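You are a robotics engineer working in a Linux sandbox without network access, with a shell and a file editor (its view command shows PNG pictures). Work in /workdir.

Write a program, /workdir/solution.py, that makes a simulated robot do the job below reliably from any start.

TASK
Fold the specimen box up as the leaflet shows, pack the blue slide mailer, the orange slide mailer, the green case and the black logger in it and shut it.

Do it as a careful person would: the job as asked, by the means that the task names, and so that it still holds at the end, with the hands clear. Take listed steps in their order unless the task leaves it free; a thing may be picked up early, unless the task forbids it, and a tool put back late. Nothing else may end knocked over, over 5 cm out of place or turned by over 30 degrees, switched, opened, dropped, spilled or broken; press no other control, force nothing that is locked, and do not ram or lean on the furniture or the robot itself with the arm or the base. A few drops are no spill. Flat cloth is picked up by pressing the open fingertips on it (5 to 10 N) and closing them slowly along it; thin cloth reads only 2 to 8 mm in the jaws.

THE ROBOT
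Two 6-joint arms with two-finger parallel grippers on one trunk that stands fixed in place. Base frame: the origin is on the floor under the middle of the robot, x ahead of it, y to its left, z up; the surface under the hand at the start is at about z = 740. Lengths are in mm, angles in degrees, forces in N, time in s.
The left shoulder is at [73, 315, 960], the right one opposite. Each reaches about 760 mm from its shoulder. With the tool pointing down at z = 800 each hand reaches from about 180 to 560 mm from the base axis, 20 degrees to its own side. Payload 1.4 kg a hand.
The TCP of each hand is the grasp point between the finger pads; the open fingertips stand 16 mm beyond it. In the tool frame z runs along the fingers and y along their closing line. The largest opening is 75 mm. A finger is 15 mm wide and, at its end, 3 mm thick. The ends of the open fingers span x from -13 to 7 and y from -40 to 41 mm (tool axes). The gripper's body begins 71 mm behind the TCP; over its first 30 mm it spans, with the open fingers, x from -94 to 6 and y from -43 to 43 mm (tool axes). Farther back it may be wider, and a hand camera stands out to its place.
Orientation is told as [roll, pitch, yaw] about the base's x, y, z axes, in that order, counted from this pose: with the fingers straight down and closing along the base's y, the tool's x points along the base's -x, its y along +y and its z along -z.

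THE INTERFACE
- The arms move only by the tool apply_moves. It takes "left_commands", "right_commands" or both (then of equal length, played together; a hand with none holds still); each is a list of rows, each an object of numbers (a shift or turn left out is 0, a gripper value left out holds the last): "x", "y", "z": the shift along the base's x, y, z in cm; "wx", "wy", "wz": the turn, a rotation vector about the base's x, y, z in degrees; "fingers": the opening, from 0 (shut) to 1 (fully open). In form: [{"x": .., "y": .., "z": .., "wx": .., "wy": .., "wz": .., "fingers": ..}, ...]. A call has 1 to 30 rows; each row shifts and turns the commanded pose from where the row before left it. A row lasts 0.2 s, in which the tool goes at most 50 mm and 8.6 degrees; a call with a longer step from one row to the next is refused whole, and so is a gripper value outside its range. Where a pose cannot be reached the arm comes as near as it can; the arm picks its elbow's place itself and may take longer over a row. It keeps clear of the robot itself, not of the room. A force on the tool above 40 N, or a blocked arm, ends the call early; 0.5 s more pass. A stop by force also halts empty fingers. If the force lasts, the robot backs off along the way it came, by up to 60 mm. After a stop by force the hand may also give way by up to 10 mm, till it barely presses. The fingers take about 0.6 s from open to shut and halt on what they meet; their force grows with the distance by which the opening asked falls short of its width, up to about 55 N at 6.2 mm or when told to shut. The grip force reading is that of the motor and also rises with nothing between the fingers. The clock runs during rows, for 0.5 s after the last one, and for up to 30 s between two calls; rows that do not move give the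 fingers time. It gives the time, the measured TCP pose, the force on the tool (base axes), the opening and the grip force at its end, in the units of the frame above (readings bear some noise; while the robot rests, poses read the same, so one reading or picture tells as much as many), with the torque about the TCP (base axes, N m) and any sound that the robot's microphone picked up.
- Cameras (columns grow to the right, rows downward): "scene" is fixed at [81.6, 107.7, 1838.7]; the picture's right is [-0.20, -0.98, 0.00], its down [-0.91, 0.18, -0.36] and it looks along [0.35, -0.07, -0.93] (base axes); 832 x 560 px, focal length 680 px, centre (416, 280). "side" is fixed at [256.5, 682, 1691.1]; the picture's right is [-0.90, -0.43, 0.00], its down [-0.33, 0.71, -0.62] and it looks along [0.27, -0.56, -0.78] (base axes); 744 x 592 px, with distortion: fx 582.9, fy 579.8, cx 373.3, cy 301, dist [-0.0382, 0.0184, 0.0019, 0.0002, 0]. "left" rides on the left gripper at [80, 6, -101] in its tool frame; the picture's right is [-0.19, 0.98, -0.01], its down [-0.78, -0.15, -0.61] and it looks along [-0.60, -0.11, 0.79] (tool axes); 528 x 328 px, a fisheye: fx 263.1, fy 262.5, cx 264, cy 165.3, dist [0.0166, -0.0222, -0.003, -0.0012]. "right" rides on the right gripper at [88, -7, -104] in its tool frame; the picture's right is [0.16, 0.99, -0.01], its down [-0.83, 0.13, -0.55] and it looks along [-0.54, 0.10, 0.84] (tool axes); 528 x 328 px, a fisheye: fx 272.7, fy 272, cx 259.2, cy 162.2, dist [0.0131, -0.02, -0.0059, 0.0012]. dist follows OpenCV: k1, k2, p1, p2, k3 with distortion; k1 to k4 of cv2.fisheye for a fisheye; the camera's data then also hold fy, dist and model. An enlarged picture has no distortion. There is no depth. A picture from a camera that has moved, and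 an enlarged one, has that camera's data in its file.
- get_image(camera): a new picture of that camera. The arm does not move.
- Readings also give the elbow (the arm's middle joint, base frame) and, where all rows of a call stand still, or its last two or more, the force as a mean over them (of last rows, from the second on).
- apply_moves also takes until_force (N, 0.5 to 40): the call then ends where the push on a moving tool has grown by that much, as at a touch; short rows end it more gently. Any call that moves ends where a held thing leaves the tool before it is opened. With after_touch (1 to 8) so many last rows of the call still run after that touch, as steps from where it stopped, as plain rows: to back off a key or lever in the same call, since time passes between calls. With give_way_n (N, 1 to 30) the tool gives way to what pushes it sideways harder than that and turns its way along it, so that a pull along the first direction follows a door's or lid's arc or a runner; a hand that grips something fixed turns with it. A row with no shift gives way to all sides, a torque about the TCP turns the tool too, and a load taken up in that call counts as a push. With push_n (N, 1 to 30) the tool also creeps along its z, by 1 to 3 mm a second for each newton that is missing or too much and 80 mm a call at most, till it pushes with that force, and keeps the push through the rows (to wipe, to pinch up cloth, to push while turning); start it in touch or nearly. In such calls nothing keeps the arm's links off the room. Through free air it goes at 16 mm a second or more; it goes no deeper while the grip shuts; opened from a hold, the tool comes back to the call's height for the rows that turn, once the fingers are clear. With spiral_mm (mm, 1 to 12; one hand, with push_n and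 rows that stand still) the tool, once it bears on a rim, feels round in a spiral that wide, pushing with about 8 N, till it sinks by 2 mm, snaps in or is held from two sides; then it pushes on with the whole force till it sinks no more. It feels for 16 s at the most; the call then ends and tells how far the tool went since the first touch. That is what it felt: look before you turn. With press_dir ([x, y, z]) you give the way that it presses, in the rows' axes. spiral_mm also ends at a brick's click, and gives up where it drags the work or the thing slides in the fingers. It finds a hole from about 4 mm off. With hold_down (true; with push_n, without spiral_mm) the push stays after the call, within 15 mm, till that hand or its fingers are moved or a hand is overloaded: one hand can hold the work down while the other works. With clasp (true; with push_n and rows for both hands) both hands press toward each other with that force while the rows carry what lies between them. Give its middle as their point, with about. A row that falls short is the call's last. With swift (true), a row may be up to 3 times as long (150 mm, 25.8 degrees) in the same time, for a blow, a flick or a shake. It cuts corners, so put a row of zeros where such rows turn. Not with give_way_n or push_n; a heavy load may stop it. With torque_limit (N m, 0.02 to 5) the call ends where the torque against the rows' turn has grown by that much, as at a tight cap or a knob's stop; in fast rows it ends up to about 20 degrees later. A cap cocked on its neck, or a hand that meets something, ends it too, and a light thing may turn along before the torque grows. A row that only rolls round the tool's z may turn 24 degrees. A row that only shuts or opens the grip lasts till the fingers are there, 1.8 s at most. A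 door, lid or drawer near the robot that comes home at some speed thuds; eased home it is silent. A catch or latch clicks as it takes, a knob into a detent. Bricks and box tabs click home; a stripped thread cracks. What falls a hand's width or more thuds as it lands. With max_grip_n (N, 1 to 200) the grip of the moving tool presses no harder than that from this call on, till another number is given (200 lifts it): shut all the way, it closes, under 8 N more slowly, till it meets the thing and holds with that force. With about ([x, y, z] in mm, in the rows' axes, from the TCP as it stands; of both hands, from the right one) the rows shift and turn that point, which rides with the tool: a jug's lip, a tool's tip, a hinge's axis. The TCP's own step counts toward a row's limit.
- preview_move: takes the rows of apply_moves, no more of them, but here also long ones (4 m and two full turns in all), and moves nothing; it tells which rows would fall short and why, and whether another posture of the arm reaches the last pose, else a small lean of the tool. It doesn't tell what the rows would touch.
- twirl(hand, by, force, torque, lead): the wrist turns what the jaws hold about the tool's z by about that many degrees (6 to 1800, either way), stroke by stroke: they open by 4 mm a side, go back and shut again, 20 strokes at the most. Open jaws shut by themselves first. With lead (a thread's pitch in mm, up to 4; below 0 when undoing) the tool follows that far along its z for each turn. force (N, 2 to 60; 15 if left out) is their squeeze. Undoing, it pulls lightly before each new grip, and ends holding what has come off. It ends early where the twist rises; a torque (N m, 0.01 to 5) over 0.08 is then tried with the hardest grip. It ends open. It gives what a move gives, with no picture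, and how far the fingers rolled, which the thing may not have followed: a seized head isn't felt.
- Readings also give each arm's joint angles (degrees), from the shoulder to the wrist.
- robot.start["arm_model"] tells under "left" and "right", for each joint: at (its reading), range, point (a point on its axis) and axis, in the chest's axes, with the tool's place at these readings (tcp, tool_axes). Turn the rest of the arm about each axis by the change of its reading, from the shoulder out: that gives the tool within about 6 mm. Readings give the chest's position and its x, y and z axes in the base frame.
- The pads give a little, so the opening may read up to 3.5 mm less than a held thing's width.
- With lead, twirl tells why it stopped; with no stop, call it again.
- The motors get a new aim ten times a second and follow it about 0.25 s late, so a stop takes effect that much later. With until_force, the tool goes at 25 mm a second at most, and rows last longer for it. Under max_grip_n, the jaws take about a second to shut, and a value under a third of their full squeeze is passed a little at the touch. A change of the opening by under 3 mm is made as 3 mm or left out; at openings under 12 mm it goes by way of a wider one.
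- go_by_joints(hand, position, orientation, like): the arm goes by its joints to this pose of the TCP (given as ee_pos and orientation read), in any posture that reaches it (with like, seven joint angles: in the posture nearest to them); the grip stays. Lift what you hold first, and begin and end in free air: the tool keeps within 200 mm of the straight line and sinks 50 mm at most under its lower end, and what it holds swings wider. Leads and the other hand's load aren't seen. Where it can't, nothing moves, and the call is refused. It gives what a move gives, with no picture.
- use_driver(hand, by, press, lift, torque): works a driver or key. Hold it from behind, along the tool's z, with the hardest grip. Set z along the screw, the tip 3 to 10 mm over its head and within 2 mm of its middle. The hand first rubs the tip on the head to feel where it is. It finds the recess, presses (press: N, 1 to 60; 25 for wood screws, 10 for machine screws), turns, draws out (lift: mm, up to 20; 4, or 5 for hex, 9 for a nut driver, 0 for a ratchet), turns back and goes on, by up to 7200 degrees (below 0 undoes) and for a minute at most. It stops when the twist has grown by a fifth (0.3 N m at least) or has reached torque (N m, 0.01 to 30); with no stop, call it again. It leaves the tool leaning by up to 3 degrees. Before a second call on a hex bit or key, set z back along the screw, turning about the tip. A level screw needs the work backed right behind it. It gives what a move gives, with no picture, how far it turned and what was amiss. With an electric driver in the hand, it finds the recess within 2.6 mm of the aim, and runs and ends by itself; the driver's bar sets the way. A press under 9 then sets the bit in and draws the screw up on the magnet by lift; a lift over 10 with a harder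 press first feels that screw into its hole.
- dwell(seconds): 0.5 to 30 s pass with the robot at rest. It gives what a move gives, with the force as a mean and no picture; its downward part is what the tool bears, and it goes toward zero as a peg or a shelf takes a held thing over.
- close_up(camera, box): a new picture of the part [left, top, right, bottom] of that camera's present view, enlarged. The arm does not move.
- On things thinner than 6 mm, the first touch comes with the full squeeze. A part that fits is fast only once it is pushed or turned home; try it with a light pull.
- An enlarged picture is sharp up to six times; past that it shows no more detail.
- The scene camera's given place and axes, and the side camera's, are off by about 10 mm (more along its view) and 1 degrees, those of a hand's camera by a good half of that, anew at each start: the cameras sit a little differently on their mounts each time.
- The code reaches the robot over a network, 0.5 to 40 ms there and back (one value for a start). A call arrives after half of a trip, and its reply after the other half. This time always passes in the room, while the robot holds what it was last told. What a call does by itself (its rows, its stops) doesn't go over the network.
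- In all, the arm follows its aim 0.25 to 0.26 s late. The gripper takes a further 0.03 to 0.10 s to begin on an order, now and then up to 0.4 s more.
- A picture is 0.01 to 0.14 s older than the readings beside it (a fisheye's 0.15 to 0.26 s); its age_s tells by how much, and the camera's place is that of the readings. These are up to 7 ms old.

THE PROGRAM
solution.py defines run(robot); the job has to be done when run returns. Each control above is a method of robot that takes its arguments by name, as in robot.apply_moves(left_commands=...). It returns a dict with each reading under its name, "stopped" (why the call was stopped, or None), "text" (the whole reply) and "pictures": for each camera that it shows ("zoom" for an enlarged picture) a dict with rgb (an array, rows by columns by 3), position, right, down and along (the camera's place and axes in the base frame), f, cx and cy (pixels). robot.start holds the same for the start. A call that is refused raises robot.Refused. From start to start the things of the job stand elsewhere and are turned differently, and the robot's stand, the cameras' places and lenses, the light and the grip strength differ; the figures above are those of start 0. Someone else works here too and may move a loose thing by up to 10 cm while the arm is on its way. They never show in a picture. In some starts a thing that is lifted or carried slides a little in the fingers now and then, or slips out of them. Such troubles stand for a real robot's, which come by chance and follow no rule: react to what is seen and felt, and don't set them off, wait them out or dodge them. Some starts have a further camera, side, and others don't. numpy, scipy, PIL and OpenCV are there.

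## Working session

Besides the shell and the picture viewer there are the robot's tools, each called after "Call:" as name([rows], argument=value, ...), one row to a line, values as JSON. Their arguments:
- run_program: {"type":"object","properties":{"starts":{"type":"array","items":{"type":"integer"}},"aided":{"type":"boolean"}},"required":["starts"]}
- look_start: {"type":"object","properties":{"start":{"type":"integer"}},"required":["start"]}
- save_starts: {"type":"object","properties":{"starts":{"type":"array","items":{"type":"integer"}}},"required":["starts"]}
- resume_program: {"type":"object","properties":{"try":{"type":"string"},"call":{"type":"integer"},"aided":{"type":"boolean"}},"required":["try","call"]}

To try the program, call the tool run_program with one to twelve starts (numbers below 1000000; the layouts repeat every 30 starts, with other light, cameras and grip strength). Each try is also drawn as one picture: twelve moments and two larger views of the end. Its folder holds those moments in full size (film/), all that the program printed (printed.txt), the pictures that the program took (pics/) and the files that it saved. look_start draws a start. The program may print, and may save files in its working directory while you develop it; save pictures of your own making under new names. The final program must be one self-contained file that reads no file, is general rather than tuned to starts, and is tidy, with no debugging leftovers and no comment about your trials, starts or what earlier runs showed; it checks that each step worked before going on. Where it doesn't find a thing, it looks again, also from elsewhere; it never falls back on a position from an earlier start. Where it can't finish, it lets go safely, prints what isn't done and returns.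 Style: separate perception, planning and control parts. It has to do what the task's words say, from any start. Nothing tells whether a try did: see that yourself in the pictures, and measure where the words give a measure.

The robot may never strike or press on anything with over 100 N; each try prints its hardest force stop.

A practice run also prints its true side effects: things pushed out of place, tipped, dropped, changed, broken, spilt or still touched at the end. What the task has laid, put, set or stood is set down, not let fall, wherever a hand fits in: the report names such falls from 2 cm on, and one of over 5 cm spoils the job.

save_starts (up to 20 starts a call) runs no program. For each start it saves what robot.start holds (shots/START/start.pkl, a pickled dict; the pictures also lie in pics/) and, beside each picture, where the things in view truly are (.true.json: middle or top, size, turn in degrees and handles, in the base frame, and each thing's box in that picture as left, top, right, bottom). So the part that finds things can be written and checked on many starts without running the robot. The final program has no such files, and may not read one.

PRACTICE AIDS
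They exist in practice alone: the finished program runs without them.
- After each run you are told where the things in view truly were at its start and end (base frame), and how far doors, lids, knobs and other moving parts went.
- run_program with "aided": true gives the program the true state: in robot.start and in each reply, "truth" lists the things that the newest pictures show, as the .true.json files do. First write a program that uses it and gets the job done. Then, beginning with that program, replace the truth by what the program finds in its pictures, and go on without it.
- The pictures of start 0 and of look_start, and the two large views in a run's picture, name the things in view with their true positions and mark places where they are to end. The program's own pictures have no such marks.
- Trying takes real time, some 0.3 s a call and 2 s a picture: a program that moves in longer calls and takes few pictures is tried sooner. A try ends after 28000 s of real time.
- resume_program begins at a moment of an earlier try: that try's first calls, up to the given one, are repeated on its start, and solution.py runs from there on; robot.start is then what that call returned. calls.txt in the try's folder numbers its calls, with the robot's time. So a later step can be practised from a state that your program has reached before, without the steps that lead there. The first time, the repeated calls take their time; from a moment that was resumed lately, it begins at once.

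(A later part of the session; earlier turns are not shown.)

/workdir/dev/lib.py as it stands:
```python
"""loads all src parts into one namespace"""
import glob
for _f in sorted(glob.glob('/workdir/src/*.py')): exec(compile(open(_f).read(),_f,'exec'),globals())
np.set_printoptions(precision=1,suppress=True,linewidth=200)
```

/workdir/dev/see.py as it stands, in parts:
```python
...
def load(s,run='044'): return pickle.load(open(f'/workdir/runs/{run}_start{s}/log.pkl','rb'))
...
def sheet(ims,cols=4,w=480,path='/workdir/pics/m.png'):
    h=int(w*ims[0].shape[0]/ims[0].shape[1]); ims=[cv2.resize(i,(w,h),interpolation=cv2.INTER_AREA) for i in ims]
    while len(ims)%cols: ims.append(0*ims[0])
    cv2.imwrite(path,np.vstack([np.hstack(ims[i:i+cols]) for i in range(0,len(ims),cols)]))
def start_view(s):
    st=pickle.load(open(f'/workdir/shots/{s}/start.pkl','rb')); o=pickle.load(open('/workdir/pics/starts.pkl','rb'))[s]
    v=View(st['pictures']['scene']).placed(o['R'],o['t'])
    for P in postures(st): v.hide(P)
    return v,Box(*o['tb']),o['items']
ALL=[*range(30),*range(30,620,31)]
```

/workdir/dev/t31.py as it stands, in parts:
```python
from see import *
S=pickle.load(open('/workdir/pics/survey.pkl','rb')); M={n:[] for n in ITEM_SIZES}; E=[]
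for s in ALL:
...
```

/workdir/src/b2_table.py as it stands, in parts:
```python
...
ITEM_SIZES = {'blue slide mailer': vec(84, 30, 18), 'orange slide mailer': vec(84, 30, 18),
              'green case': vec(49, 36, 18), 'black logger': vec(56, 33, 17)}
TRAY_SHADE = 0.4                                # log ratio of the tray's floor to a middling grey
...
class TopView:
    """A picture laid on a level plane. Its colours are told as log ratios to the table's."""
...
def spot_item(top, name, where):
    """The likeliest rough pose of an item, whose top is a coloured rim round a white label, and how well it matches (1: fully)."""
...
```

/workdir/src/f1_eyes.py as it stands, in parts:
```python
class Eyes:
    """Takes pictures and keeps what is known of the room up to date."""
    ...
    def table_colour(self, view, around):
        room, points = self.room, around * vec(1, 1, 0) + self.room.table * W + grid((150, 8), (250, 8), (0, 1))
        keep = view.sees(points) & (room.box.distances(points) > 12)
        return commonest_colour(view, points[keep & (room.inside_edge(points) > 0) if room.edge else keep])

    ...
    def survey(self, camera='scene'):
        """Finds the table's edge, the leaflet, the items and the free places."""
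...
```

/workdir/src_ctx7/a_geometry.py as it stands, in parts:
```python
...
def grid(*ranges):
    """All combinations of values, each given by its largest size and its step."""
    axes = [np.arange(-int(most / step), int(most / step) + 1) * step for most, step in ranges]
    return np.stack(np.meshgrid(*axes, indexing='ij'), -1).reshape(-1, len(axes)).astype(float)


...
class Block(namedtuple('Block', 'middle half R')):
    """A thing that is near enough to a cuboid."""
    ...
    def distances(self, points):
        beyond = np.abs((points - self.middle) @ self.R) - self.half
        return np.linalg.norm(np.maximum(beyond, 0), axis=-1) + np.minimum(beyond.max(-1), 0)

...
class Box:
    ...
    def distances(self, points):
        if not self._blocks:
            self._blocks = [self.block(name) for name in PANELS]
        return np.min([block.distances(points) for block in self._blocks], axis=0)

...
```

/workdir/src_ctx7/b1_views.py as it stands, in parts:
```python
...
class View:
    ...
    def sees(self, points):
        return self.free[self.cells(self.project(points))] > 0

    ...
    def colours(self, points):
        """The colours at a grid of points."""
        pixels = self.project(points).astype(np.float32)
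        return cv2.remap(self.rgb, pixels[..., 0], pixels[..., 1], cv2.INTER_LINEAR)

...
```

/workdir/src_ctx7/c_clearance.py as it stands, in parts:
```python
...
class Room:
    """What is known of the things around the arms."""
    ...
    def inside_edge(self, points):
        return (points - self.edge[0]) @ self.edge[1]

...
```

```bash
cd /workdir/dev; cat > t32.py <<'E'
from see import *
S=pickle.load(open('/workdir/pics/survey.pkl','rb')); R=[]; n='black logger'
for s in ALL:
    v,b,items=start_view(s); room=Room(); room.box=b; room.table=b.t[2]-1.5; room.edge=S[s]['edge']
    e=Eyes.__new__(Eyes); e.room=room; t=e.table_colour(v,b.t+100*U)
    if n not in items: continue
    c=vec(*items[n]['centre'])
    if not v.sees(c+grid((35,10),(35,10),(0,1))).all(): continue
    top=TopView(v,t,vec(500,60,room.table+18),(406,746),2.5); near=np.linalg.norm(top.points-c,axis=-1)<40; l=Block(*S[s]['leaflet'])
    m=spot_item(top,n,near)[1]; f=spot_item(top,n,~near&(room.inside_edge(top.points)>-5)&(l.distances(top.points)>5))[1]
    p=TopView(v,t,c+9*W,(70,70),.7); im=np.clip(v.colours(p.points)[...,::-1]*1.5,0,255).astype(np.uint8).copy(); cv2.putText(im,f'{s} {m:.2f} {f:.2f}',(2,12),0,.45,(0,255,255)); R.append((m,f,s,im))
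R.sort(key=lambda r:r[0]); print([(r[2],round(float(r[0]),2)) for r in R[:8]],sorted(round(float(r[1]),2) for r in R)[-8:]); sheet([r[3] for r in R[:6]],6,200)
E
python3 t32.py
```

```text
[(21, 0.29), (402, 0.37), (23, 0.56), (8, 0.57), (216, 0.6), (12, 0.66), (6, 0.66), (4, 0.69)] [0.36, 0.37, 0.37, 0.39, 0.4, 0.44, 0.51, 0.52]
```

View /workdir/pics/m.png

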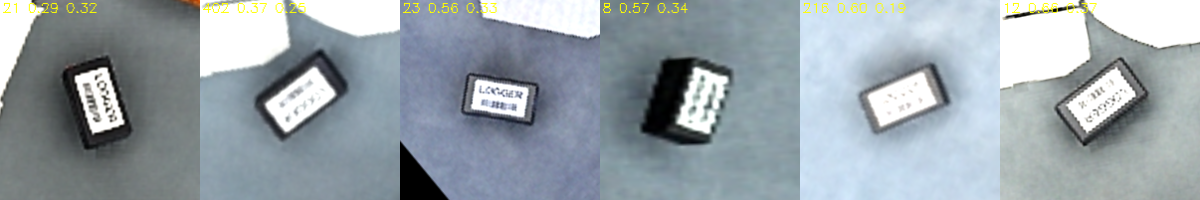

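```bash
cd /workdir; wc -l src/*
```

```text
   350 src/a_geometry.py
   313 src/b1_views.py
   140 src/b2_table.py
   147 src/c_clearance.py
    82 src/d1_grips.py
   197 src/d2_plans.py
   220 src/e_control.py
   131 src/f1_eyes.py
   101 src/f2_hands.py
   458 src/g_folding.py
   122 src/h_packing.py
   109 src/i_job.py
  2370 total
Run022 (resume 020@10): walls+4 ears OK (call 92 = before raise_front, 112 = before roll_front). Lift got 15mm lag at 54deg (cause?). raise_front OK. roll_front FAILED: front wall went to 95 (stop), ears pushed to 120, inner wall landed on ears.
Roll failure analysis: with sides at 80 the front wall passes between them and levers ears in. Need sides >=86 (pinch to 146deg; ears bend back ~2.7deg/deg past 133; near wall needs blank yawed +20). Ridge crease folds first, inner stays ~14 until ridge is down. Keep >=8deg joint-limit margin (offsets).
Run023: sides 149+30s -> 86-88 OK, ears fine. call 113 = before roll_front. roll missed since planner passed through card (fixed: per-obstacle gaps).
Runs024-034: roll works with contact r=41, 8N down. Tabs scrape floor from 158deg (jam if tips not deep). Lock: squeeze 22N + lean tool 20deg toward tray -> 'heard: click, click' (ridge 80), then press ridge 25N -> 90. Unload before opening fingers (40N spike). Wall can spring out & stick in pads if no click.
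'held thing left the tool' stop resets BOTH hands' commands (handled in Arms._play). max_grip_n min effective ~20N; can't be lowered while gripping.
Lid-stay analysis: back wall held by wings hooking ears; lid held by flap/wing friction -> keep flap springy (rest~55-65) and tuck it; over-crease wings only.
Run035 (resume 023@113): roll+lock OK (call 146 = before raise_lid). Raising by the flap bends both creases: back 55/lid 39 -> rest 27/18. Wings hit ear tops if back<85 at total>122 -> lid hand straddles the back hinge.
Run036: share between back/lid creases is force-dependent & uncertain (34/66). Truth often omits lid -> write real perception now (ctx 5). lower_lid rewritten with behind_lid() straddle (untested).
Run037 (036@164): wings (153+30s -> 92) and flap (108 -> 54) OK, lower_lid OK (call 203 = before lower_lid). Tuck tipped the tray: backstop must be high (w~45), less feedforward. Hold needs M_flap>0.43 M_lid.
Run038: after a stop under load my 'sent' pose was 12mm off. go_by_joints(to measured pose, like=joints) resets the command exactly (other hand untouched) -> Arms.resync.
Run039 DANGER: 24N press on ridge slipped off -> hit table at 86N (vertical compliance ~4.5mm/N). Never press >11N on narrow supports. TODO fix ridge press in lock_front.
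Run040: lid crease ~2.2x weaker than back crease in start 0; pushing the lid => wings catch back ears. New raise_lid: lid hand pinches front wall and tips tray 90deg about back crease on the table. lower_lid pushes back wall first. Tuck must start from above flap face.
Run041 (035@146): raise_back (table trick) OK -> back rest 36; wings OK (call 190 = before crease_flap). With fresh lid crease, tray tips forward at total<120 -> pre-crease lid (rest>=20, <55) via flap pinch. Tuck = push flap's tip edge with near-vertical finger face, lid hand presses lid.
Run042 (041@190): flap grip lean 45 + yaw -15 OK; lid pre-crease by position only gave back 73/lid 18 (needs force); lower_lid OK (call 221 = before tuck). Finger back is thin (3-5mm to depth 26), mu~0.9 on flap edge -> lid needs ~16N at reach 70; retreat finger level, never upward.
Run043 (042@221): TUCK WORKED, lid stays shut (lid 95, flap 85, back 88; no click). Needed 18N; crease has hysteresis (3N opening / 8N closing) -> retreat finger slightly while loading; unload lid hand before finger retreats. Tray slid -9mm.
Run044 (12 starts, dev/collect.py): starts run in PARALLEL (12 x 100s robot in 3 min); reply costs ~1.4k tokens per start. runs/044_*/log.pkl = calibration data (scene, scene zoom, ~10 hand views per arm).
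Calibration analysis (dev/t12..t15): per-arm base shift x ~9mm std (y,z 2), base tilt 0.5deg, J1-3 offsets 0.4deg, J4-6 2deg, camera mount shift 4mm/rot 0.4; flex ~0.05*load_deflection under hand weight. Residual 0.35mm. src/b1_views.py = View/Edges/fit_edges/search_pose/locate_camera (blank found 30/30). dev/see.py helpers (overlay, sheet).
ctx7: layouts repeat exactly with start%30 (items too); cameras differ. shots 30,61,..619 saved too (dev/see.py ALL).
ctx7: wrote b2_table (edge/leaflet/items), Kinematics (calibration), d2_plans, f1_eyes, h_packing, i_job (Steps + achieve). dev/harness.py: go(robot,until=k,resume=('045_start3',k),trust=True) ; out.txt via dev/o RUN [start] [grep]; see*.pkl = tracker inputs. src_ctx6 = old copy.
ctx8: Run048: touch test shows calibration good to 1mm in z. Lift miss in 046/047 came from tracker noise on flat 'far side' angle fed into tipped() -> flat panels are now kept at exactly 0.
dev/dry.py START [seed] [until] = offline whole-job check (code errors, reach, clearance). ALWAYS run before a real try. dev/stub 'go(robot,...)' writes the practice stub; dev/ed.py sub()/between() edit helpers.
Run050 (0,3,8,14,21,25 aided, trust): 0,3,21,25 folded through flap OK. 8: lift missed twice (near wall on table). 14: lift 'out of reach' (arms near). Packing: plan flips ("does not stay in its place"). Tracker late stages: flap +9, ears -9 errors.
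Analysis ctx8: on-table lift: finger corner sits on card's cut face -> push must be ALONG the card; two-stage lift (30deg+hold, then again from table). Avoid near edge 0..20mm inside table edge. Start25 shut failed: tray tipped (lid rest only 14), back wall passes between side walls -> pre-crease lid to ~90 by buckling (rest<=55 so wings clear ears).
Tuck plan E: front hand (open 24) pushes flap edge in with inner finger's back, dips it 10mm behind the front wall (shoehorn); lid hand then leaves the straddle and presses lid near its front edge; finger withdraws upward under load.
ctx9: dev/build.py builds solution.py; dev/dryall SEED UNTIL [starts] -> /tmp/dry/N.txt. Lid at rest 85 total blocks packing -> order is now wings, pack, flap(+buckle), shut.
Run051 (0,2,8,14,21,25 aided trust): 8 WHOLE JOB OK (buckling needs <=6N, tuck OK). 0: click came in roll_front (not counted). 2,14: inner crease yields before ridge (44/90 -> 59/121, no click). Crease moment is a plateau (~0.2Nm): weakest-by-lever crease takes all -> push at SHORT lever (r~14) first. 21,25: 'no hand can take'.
```

```bash
cd /workdir; cat src/f1_eyes.py src/h_packing.py src/i_job.py
```

```text
class Eyes:
    """Takes pictures and keeps what is known of the room up to date."""

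    def __init__(self, arms, room):
        self.arms, self.room = arms, room
        self.told = {camera: View(arms.reply['pictures'][camera]) for camera in ('scene', *HANDS)}
        self.told_at = {hand: read_pose(arms.reply, hand) for hand in HANDS}
        self.scene = self.told['scene']         # the scene camera, placed where it truly is
        self.locked = set()                     # panels that can no longer turn
        self.bare = np.zeros((0, 3))            # places where the table was seen to be empty

    def whole_view(self, camera):
        """Where a camera now is and looks, without a new picture."""
        if camera == 'scene':
            return self.scene
        (p0, R0), (p, R), view = self.told_at[camera], read_pose(self.arms.reply, camera), self.told[camera]
        return self.corrected(camera, view.placed(R @ R0.T @ view.R, p + R @ R0.T @ (view.t - p0)))

    def corrected(self, camera, view):
        if camera == 'scene':
            return view.placed(self.scene.R @ self.told['scene'].R.T @ view.R, self.scene.t)
        return view.placed(*self.arms.arm[camera].model.camera(read_pose(self.arms.reply, camera), view))

    def take(self, camera, points=None):
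        """A picture with its camera as told, enlarged to these points if they fill only part of it."""
        whole, frame = self.whole_view(camera), None
        if points is not None:
            size = whole.free.shape[::-1]
            pixels = np.clip(whole.project(points), 0, size)
            if 30 < np.ptp(pixels, axis=0).min() and np.ptp(pixels, axis=0).max() < (size[0] if camera == 'scene' else 270):
                frame = [int(x) for x in (*pixels.min(0), *pixels.max(0))]
        reply = self.arms.call('close_up', camera=camera, box=frame) if frame else self.arms.call('get_image', camera=camera)
        return View(reply['pictures']['zoom' if frame else camera])

    def unmasked(self, camera, told):
        view = self.corrected(camera, told)
        for posture in self.arms.postures():
            view.hide(posture)
        return view

    def look(self, camera, points=None, margin=30):
        around = None if points is None else (points[:, None] + margin * np.array([U, -U, V, -V])).reshape(-1, 3)
        return self.unmasked(camera, self.take(camera, around))

    def table_colour(self, view, around):
        room, points = self.room, around * vec(1, 1, 0) + self.room.table * W + grid((150, 8), (250, 8), (0, 1))
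        keep = view.sees(points) & (room.box.distances(points) > 12)
        return commonest_colour(view, points[keep & (room.inside_edge(points) > 0) if room.edge else keep])

    def find_blank(self):
        """Finds the flat blank, and from it how the scene camera truly stands to the table."""
        view = self.look('scene')
        guesses = (search_pose(Box(rot(yaw * W), vec(450, 70, self.room.table + CARD)), [view], 270, 90, 12)[0] for yaw in (0, 180))
        box = max((search_pose(guess, [view], 20, 4, 4) for guess in guesses), key=lambda found: found[1])[0]
        view = self.look('scene', box.all_corners())
        box = fit_edges(lambda x: (box.moved(x[:3], x[3] * W), [view]), [20, 20, 20, 5], (10, 6, 4, 3)).box
        fit = locate_camera(view, box, 1, 8)
        if agreement(fit)[1] < 0.55:
            raise Trouble('the flat box is not seen')
        self.scene = self.scene.placed(fit.views[0].R @ view.R.T @ self.scene.R, fit.views[0].t)
        self.room.box, self.room.table = Box(box.R * vec(np.sign(box.R[1, 1]), 1, 1), box.t), box.t[2] - CARD

    def sight_blank(self, hand, turn, shift):
        """Where the blank shows a hand's camera to be; None if it is not seen well."""
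        told = self.take(hand)
        fit = locate_camera(self.unmasked(hand, told), self.room.box, turn, shift)
        count, share = agreement(fit)
        return Sighting(hand, read_pose(self.arms.reply, hand), told, fit.views[0]) if count > 60 and share > 0.72 else None

    def calibrate(self, sightings):
        """Corrects the arms, and moves the box, the scene camera and the sightings to where they truly are."""
        room, middle = self.room, self.room.box.t
        models, shift, turn = calibrate(room.box, sightings)
        for hand, model in models.items():
            self.arms.arm[hand].remodel(model)
        self.scene, room.box, room.table = self.scene.nudged(turn, shift, middle), room.box.moved(shift, turn), room.table + shift[2]
        return [s._replace(found=s.found.nudged(turn, shift, middle)) for s in sightings]

    def survey(self, camera='scene'):
        """Finds the table's edge, the leaflet, the items and the free places."""
        room, view = self.room, self.look(camera)
        top = TopView(view, self.table_colour(view, room.box.t + 100 * U), vec(520, 80, room.table), (420, 740), 2.0)
        if camera == 'scene':
            room.edge = find_table_edge(top, room.box)
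            self.bare = top.points[::8, ::8][cv2.blur(top.bare, (55, 55))[::8, ::8] > 0.93]
        leaflet = find_leaflet(top, room.box)
        if leaflet:
            room.blocks['leaflet'] = leaflet
        self.find_items(ITEM_SIZES, view)

    def find_items(self, names, view, near=None):
        """Looks for items all over the table, or near a point of their floor. Returns the names of those found."""
        def on_table(points):
            leaflet = room.blocks.get('leaflet')
            return (room.inside_edge(points) > -5) & (leaflet is None or leaflet.distances(points) > 5)

        room, found = self.room, []
        around, half = (vec(500, 60, room.table), (340, 680)) if near is None else (near, (30, 30))
        table = self.table_colour(view, room.box.t + 100 * U if near is None else near)
        for name in names if table is not None else ():
            item = find_item(view, table, name, around, half, on_table if near is None else None)
            if item:
                room.blocks[name] = item
                found.append(name)
        return found

    def check_item(self, name, cameras):
        """Whether one of these cameras sees an item about where it is thought to be."""
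        item = self.room.blocks[name]
        return any(self.find_items([name], self.look(camera, item.skin(), 55), item.middle - item.half[2] * W) for camera in cameras)

    def see(self, *worked):
        """Finds the box's pose and folds anew; the creases that were just worked may be far from where they are expected."""
        room = self.room
        doubts = {name: 15 if name in worked else 3 for name in PANEL_NAMES[1:]
                  if name not in self.locked and (name in worked or room.box.angles[name])}
        for _ in range(2):
            corners = room.box.all_corners()
            cameras = ['scene'] + [hand for hand in HANDS if self.whole_view(hand).sees(corners).mean() > 0.25]
            views = [self.look(camera, corners) for camera in cameras]
            fit = track(room.box, views, doubts)
            self.note('see', views, doubts, fit)
            if agreement(fit)[1] > 0.4:
                yaw = fit.box.way_to(room.box)[1]
                angles = {name: angle * (abs(angle) > 6) for name, angle in fit.box.angles.items()}
                room.box = Box(rot(-yaw * W) @ room.box.R, vec(*fit.box.t[:2], room.box.t[2]), angles)
                return fit
            level = Box(rot((heading(room.box.R[:, 1]) - 90) * W) * vec(np.linalg.det(room.box.R), 1, 1),
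                        vec(*room.box.t[:2], room.table + CARD), room.box.angles)
            room.box = search_pose(level, [self.look('scene', corners, 130)], 130, 45, 7)[0]
        raise Trouble('the box is not seen as expected')
# ======================================================================================
# The job: the items
# ======================================================================================

ITEM_GRIP_FORCE = 18
OVER_THE_WALLS = 75 * W


class Packer:
    """Moves the items out of the blank's way, and later into the box."""

    def __init__(self, hands, eyes):
        self.hands, self.arms, self.room, self.eyes = hands, hands.arms, hands.room, eyes
        self.packed = set()

    def find(self, name):
        """Looks for an item from above, then with the arms out of the way, then with the hands' cameras."""
        def seen_by(camera):
            return self.eyes.find_items([name], self.eyes.look(camera))

        if seen_by('scene'):
            return
        self.hands.park(*HANDS, wide=True)
        if seen_by('scene'):
            return
        for hand in HANDS:
            for y in (520, 330, 140, -20):
                with suppress(Trouble):
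                    self.hands.travel(hand, touching(hand, vec(360, y * SIDE[hand], self.room.table + 170)))
                    if seen_by(hand):
                        return
            self.hands.park(hand, wide=True)
        raise Trouble(f'the {name} is not seen')

    def bring(self, name, places):
        """Moves an item to one of some places, or else to where it can be gripped better. Tells whether it has arrived."""
        def planned():
            models = self.arms.models()
            direct = plan_transfer(room, models, name, places(name))
            plan = (direct or plan_transfer(room, models, name, parking_places(room, name, [room.box], self.eyes.bare))
                    or plan_pull(room, models, name))
            if plan is None:
                raise Trouble(f'no hand can take the {name}')
            return plan, plan is direct

        room = self.room
        self.find(name)
        for _ in range(4):
            (plan, arrives), expected = planned(), room.blocks[name]
            self.hands.park(HANDS[plan.hand == 'left'], wide=True)
            self.hands.travel(plan.hand, plan.pick.shifted(55 * W), FULL_OPENING)
            if not self.eyes.check_item(name, (plan.hand, 'scene')):
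                self.find(name)
            plan = adapted(plan, expected, room.blocks[name])
            if plan:
                (self.transfer if isinstance(plan, Transfer) else self.pull)(name, plan)
                return arrives
        raise Trouble(f'the {name} does not stay in its place')

    def pull(self, name, plan):
        """Drags an item nearer with the fingertips on its top."""
        hand, start, end = plan.hand, plan.pick.point(TIP + 6 * U), plan.place.middle + plan.place.half[2] * W
        path = [touching(hand, start + k * (end - start), 2.5 * unit(end - start) - 5 * W) for k in steps(0, 1, 0.1)]
        self.arms.move({hand: [plan.pick.shifted(40 * W)]}, {hand: 0}, rest=3)
        self.arms.move({hand: [plan.pick.shifted(5 * W), plan.pick.pushing(-5 * W), *path]}, speed=60, rest=2)
        self.hands.lift_off(hand, height=60)
        self.room.blocks[name] = plan.place
        self.eyes.note('pulled', plan.place.middle, 120)

    def transfer(self, name, plan):
        arms, hand, item = self.arms, plan.hand, self.room.blocks.pop(name)
        arms.move({hand: [plan.pick.shifted(35 * W)]}, {hand: plan.opening}, rest=2)
        arms.move({hand: [plan.pick]}, speed=45)
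        arms.grip(hand, 0, rest=7, max_grip_n=ITEM_GRIP_FORCE)
        self.eyes.note('gripped', item.middle, 120)
        try:
            if abs(arms.width(hand) - plan.width) > 11:
                raise Trouble(f'the {hand} hand missed the {name}')
            arms.arm[hand].load = (item.skin() - plan.pick.p) @ plan.pick.R
            arms.move({hand: [plan.pick.shifted(36 * W)]}, speed=60)
            self.hands.travel(hand, plan.put.shifted(OVER_THE_WALLS if self.room.box.distances(plan.place.middle) < 25 else 36 * W))
            if arms.width(hand) < 10:
                raise Trouble(f'the {name} slipped out of the fingers')
            self.set_down(hand, plan.put)
            item = plan.place
        except Trouble:
            if len(arms.arm[hand].load) and arms.width(hand) > 10:
                self.hands.travel(hand, plan.pick.shifted(36 * W))
                self.set_down(hand, plan.pick)
            raise
        finally:
            self.room.blocks[name] = item

    def set_down(self, hand, aim):
        arms = self.arms
        arms.move({hand: [aim.shifted(25 * W)]}, speed=70)
        arms.move({hand: [aim.pushing(-1.0 * W)]}, speed=35, rest=2)
        self.eyes.note('set down', aim.p, 120)
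        arms.arm[hand].load = np.zeros((0, 3))
        arms.grip(hand, min(arms.width(hand) + 9, FULL_OPENING), rest=3, max_grip_n=200)
        arms.move({hand: [aim.shifted(20 * W), aim.shifted(OVER_THE_WALLS)]}, speed=70)

    def in_the_way(self, swept):
        items = {name: block for name, block in self.room.blocks.items() if name in ITEM_SIZES}
        return [name for name, item in items.items() if min(thing.distances(item.skin()).min() for thing in swept) < 14]

    def clear_the_way(self, swept):
        for name in sorted(self.in_the_way(swept), key=lambda name: self.room.blocks[name].middle[0]):
            self.bring(name, lambda name: parking_places(self.room, name, swept, self.eyes.bare))

    def is_inside(self, name):
        return name in self.room.blocks and clear_of_walls(self.room.box, self.room.blocks[name]).min() > -4

    def pack(self, name, choice):
        """Brings an item to one of its best few berths, and looks whether it lies there."""
        if self.bring(name, lambda name: berths(self.room, name)[:choice]):
            hand = min(HANDS, key=lambda hand: np.linalg.norm(self.arms.aim(hand).p - self.room.box.t))
            self.arms.grip(hand, FULL_OPENING)
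            if not self.eyes.check_item(name, (hand, 'scene')):
                self.find(name)
            if self.is_inside(name):
                self.packed.add(name)
# ======================================================================================
# The job: its steps in their order
# ======================================================================================

Step = namedtuple('Step', 'what act is_done creases tries', defaults=((), 4))


class Job:
    def __init__(self, robot):
        self.arms, self.room = Arms(robot), Room()
        self.hands, self.eyes = Hands(self.arms, self.room), Eyes(self.arms, self.room)
        self.packer, self.folder = Packer(self.hands, self.eyes), None

    def get_ready(self):
        """Finds the things, and learns from the flat blank how far the arms and the cameras are misread."""
        hands, eyes = self.hands, self.eyes
        self.arms.resync()
        hands.park(*sorted(HANDS, key=lambda hand: -SIDE[hand] * self.arms.aim(hand).p[1]), wide=True)
        for _ in range(3):
            eyes.find_blank()
            eyes.survey()
            if self.calibrate():
                break
        else:
            raise Trouble('the hands\' cameras do not find the flat box')
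        eyes.survey()
        self.folder = Folder(hands, eyes)
        for name in ITEM_SIZES:
            if name not in self.room.blocks:
                self.packer.find(name)

    def calibrate(self):
        """Tells whether it has worked: each hand saw the blank from several sides, and the blank lay still."""
        hands, eyes, sightings = self.hands, self.eyes, []
        for hand in HANDS:
            before = len(sightings)
            for aim in list(outlooks(self.arms.arm[hand].model, self.room)):
                with suppress(Trouble):
                    hands.travel(hand, aim, FULL_OPENING)
                    self.arms.wait(0.5)
                    sighting = eyes.sight_blank(hand, *((10.5, 25) if len(sightings) < before + 3 else (3, 10)))
                    if sighting:
                        sightings = eyes.calibrate(sightings + [sighting])
            hands.park(hand, wide=True)
            if len(sightings) < before + 3:
                return False
        box = self.room.box
        eyes.see()
        shift, turn = box.way_to(self.room.box)
        return np.linalg.norm(shift) < 3 and abs(turn) < 1

    def place_blank(self):
        self.eyes.find_items(ITEM_SIZES, self.eyes.look('scene'))
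        if self.packer.in_the_way(swept := swept_space(self.room, self.folder.start)):
            self.packer.clear_the_way(swept)
            self.hands.park(*HANDS)
        else:
            self.folder.drag()

    def blank_is_placed(self):
        return self.folder.is_placed() and not self.packer.in_the_way(swept_space(self.room, self.folder.start))

    def steps(self):
        folder, packer = self.folder, self.packer
        yield Step('bring the blank into reach', self.place_blank, self.blank_is_placed, tries=14)
        yield Step('fold up the side walls', folder.fold_sides, folder.sides_are_up, branch('near side') + branch('far side'))
        for end in ('front', 'back'):
            yield Step(f'fold in the {end} ears', partial(folder.fold_ears, end), lambda end=end: not folder.open_ears(end),
                       (f'near {end} ear', f'far {end} ear'))
        yield Step('roll and lock the front wall', folder.fold_front, folder.front_is_locked, ('front', 'ridge', 'inner'))
        yield Step('raise the back wall and the lid', folder.raise_back, folder.back_is_raised, ('back',))
        for side in ('near', 'far'):
            yield Step(f'fold in the {side} wing', partial(folder.crease_wing, side),
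                       lambda side=side: folder.angle(side + ' wing') > WING_IN, (side + ' wing',))
        yield Step('set the tray ready for packing', folder.set_tray, folder.tray_is_set)
        for name in BERTHS:
            yield Step(f'pack the {name}', partial(packer.pack, name, 6), lambda name=name: name in packer.packed, tries=8)
        yield Step('fold in the flap', folder.crease_flap, lambda: folder.angle('flap') > FLAP_IN, ('back', 'lid', 'flap'))
        yield Step('shut the lid', folder.shut, folder.is_shut, ('back', 'lid', 'flap'))

    def achieve(self, step):
        """Works at a step till the pictures show that it is done."""
        for _ in range(step.tries):
            if step.is_done():
                return
            try:
                step.act()
                self.eyes.see(*step.creases)
            except Trouble as trouble:
                print(f'Trying to {step.what}: {trouble}.')
                self.eyes.note('trouble')
                self.hands.let_go()
                self.eyes.see(*PANELS)
        if not step.is_done():
            raise Trouble('several tries did not work')


def run(robot):
    job, left = Job(robot), []
    try:
        job.get_ready()
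        left = list(job.steps())
        while left:
            job.achieve(left[0])
            del left[0]
        print('The box is folded, packed and shut.')
    except Trouble as trouble:
        job.hands.let_go()
        print(f'Stopped: {trouble}. Not done: ' + ('; '.join(step.what for step in left) or 'the whole job') + '.')
```

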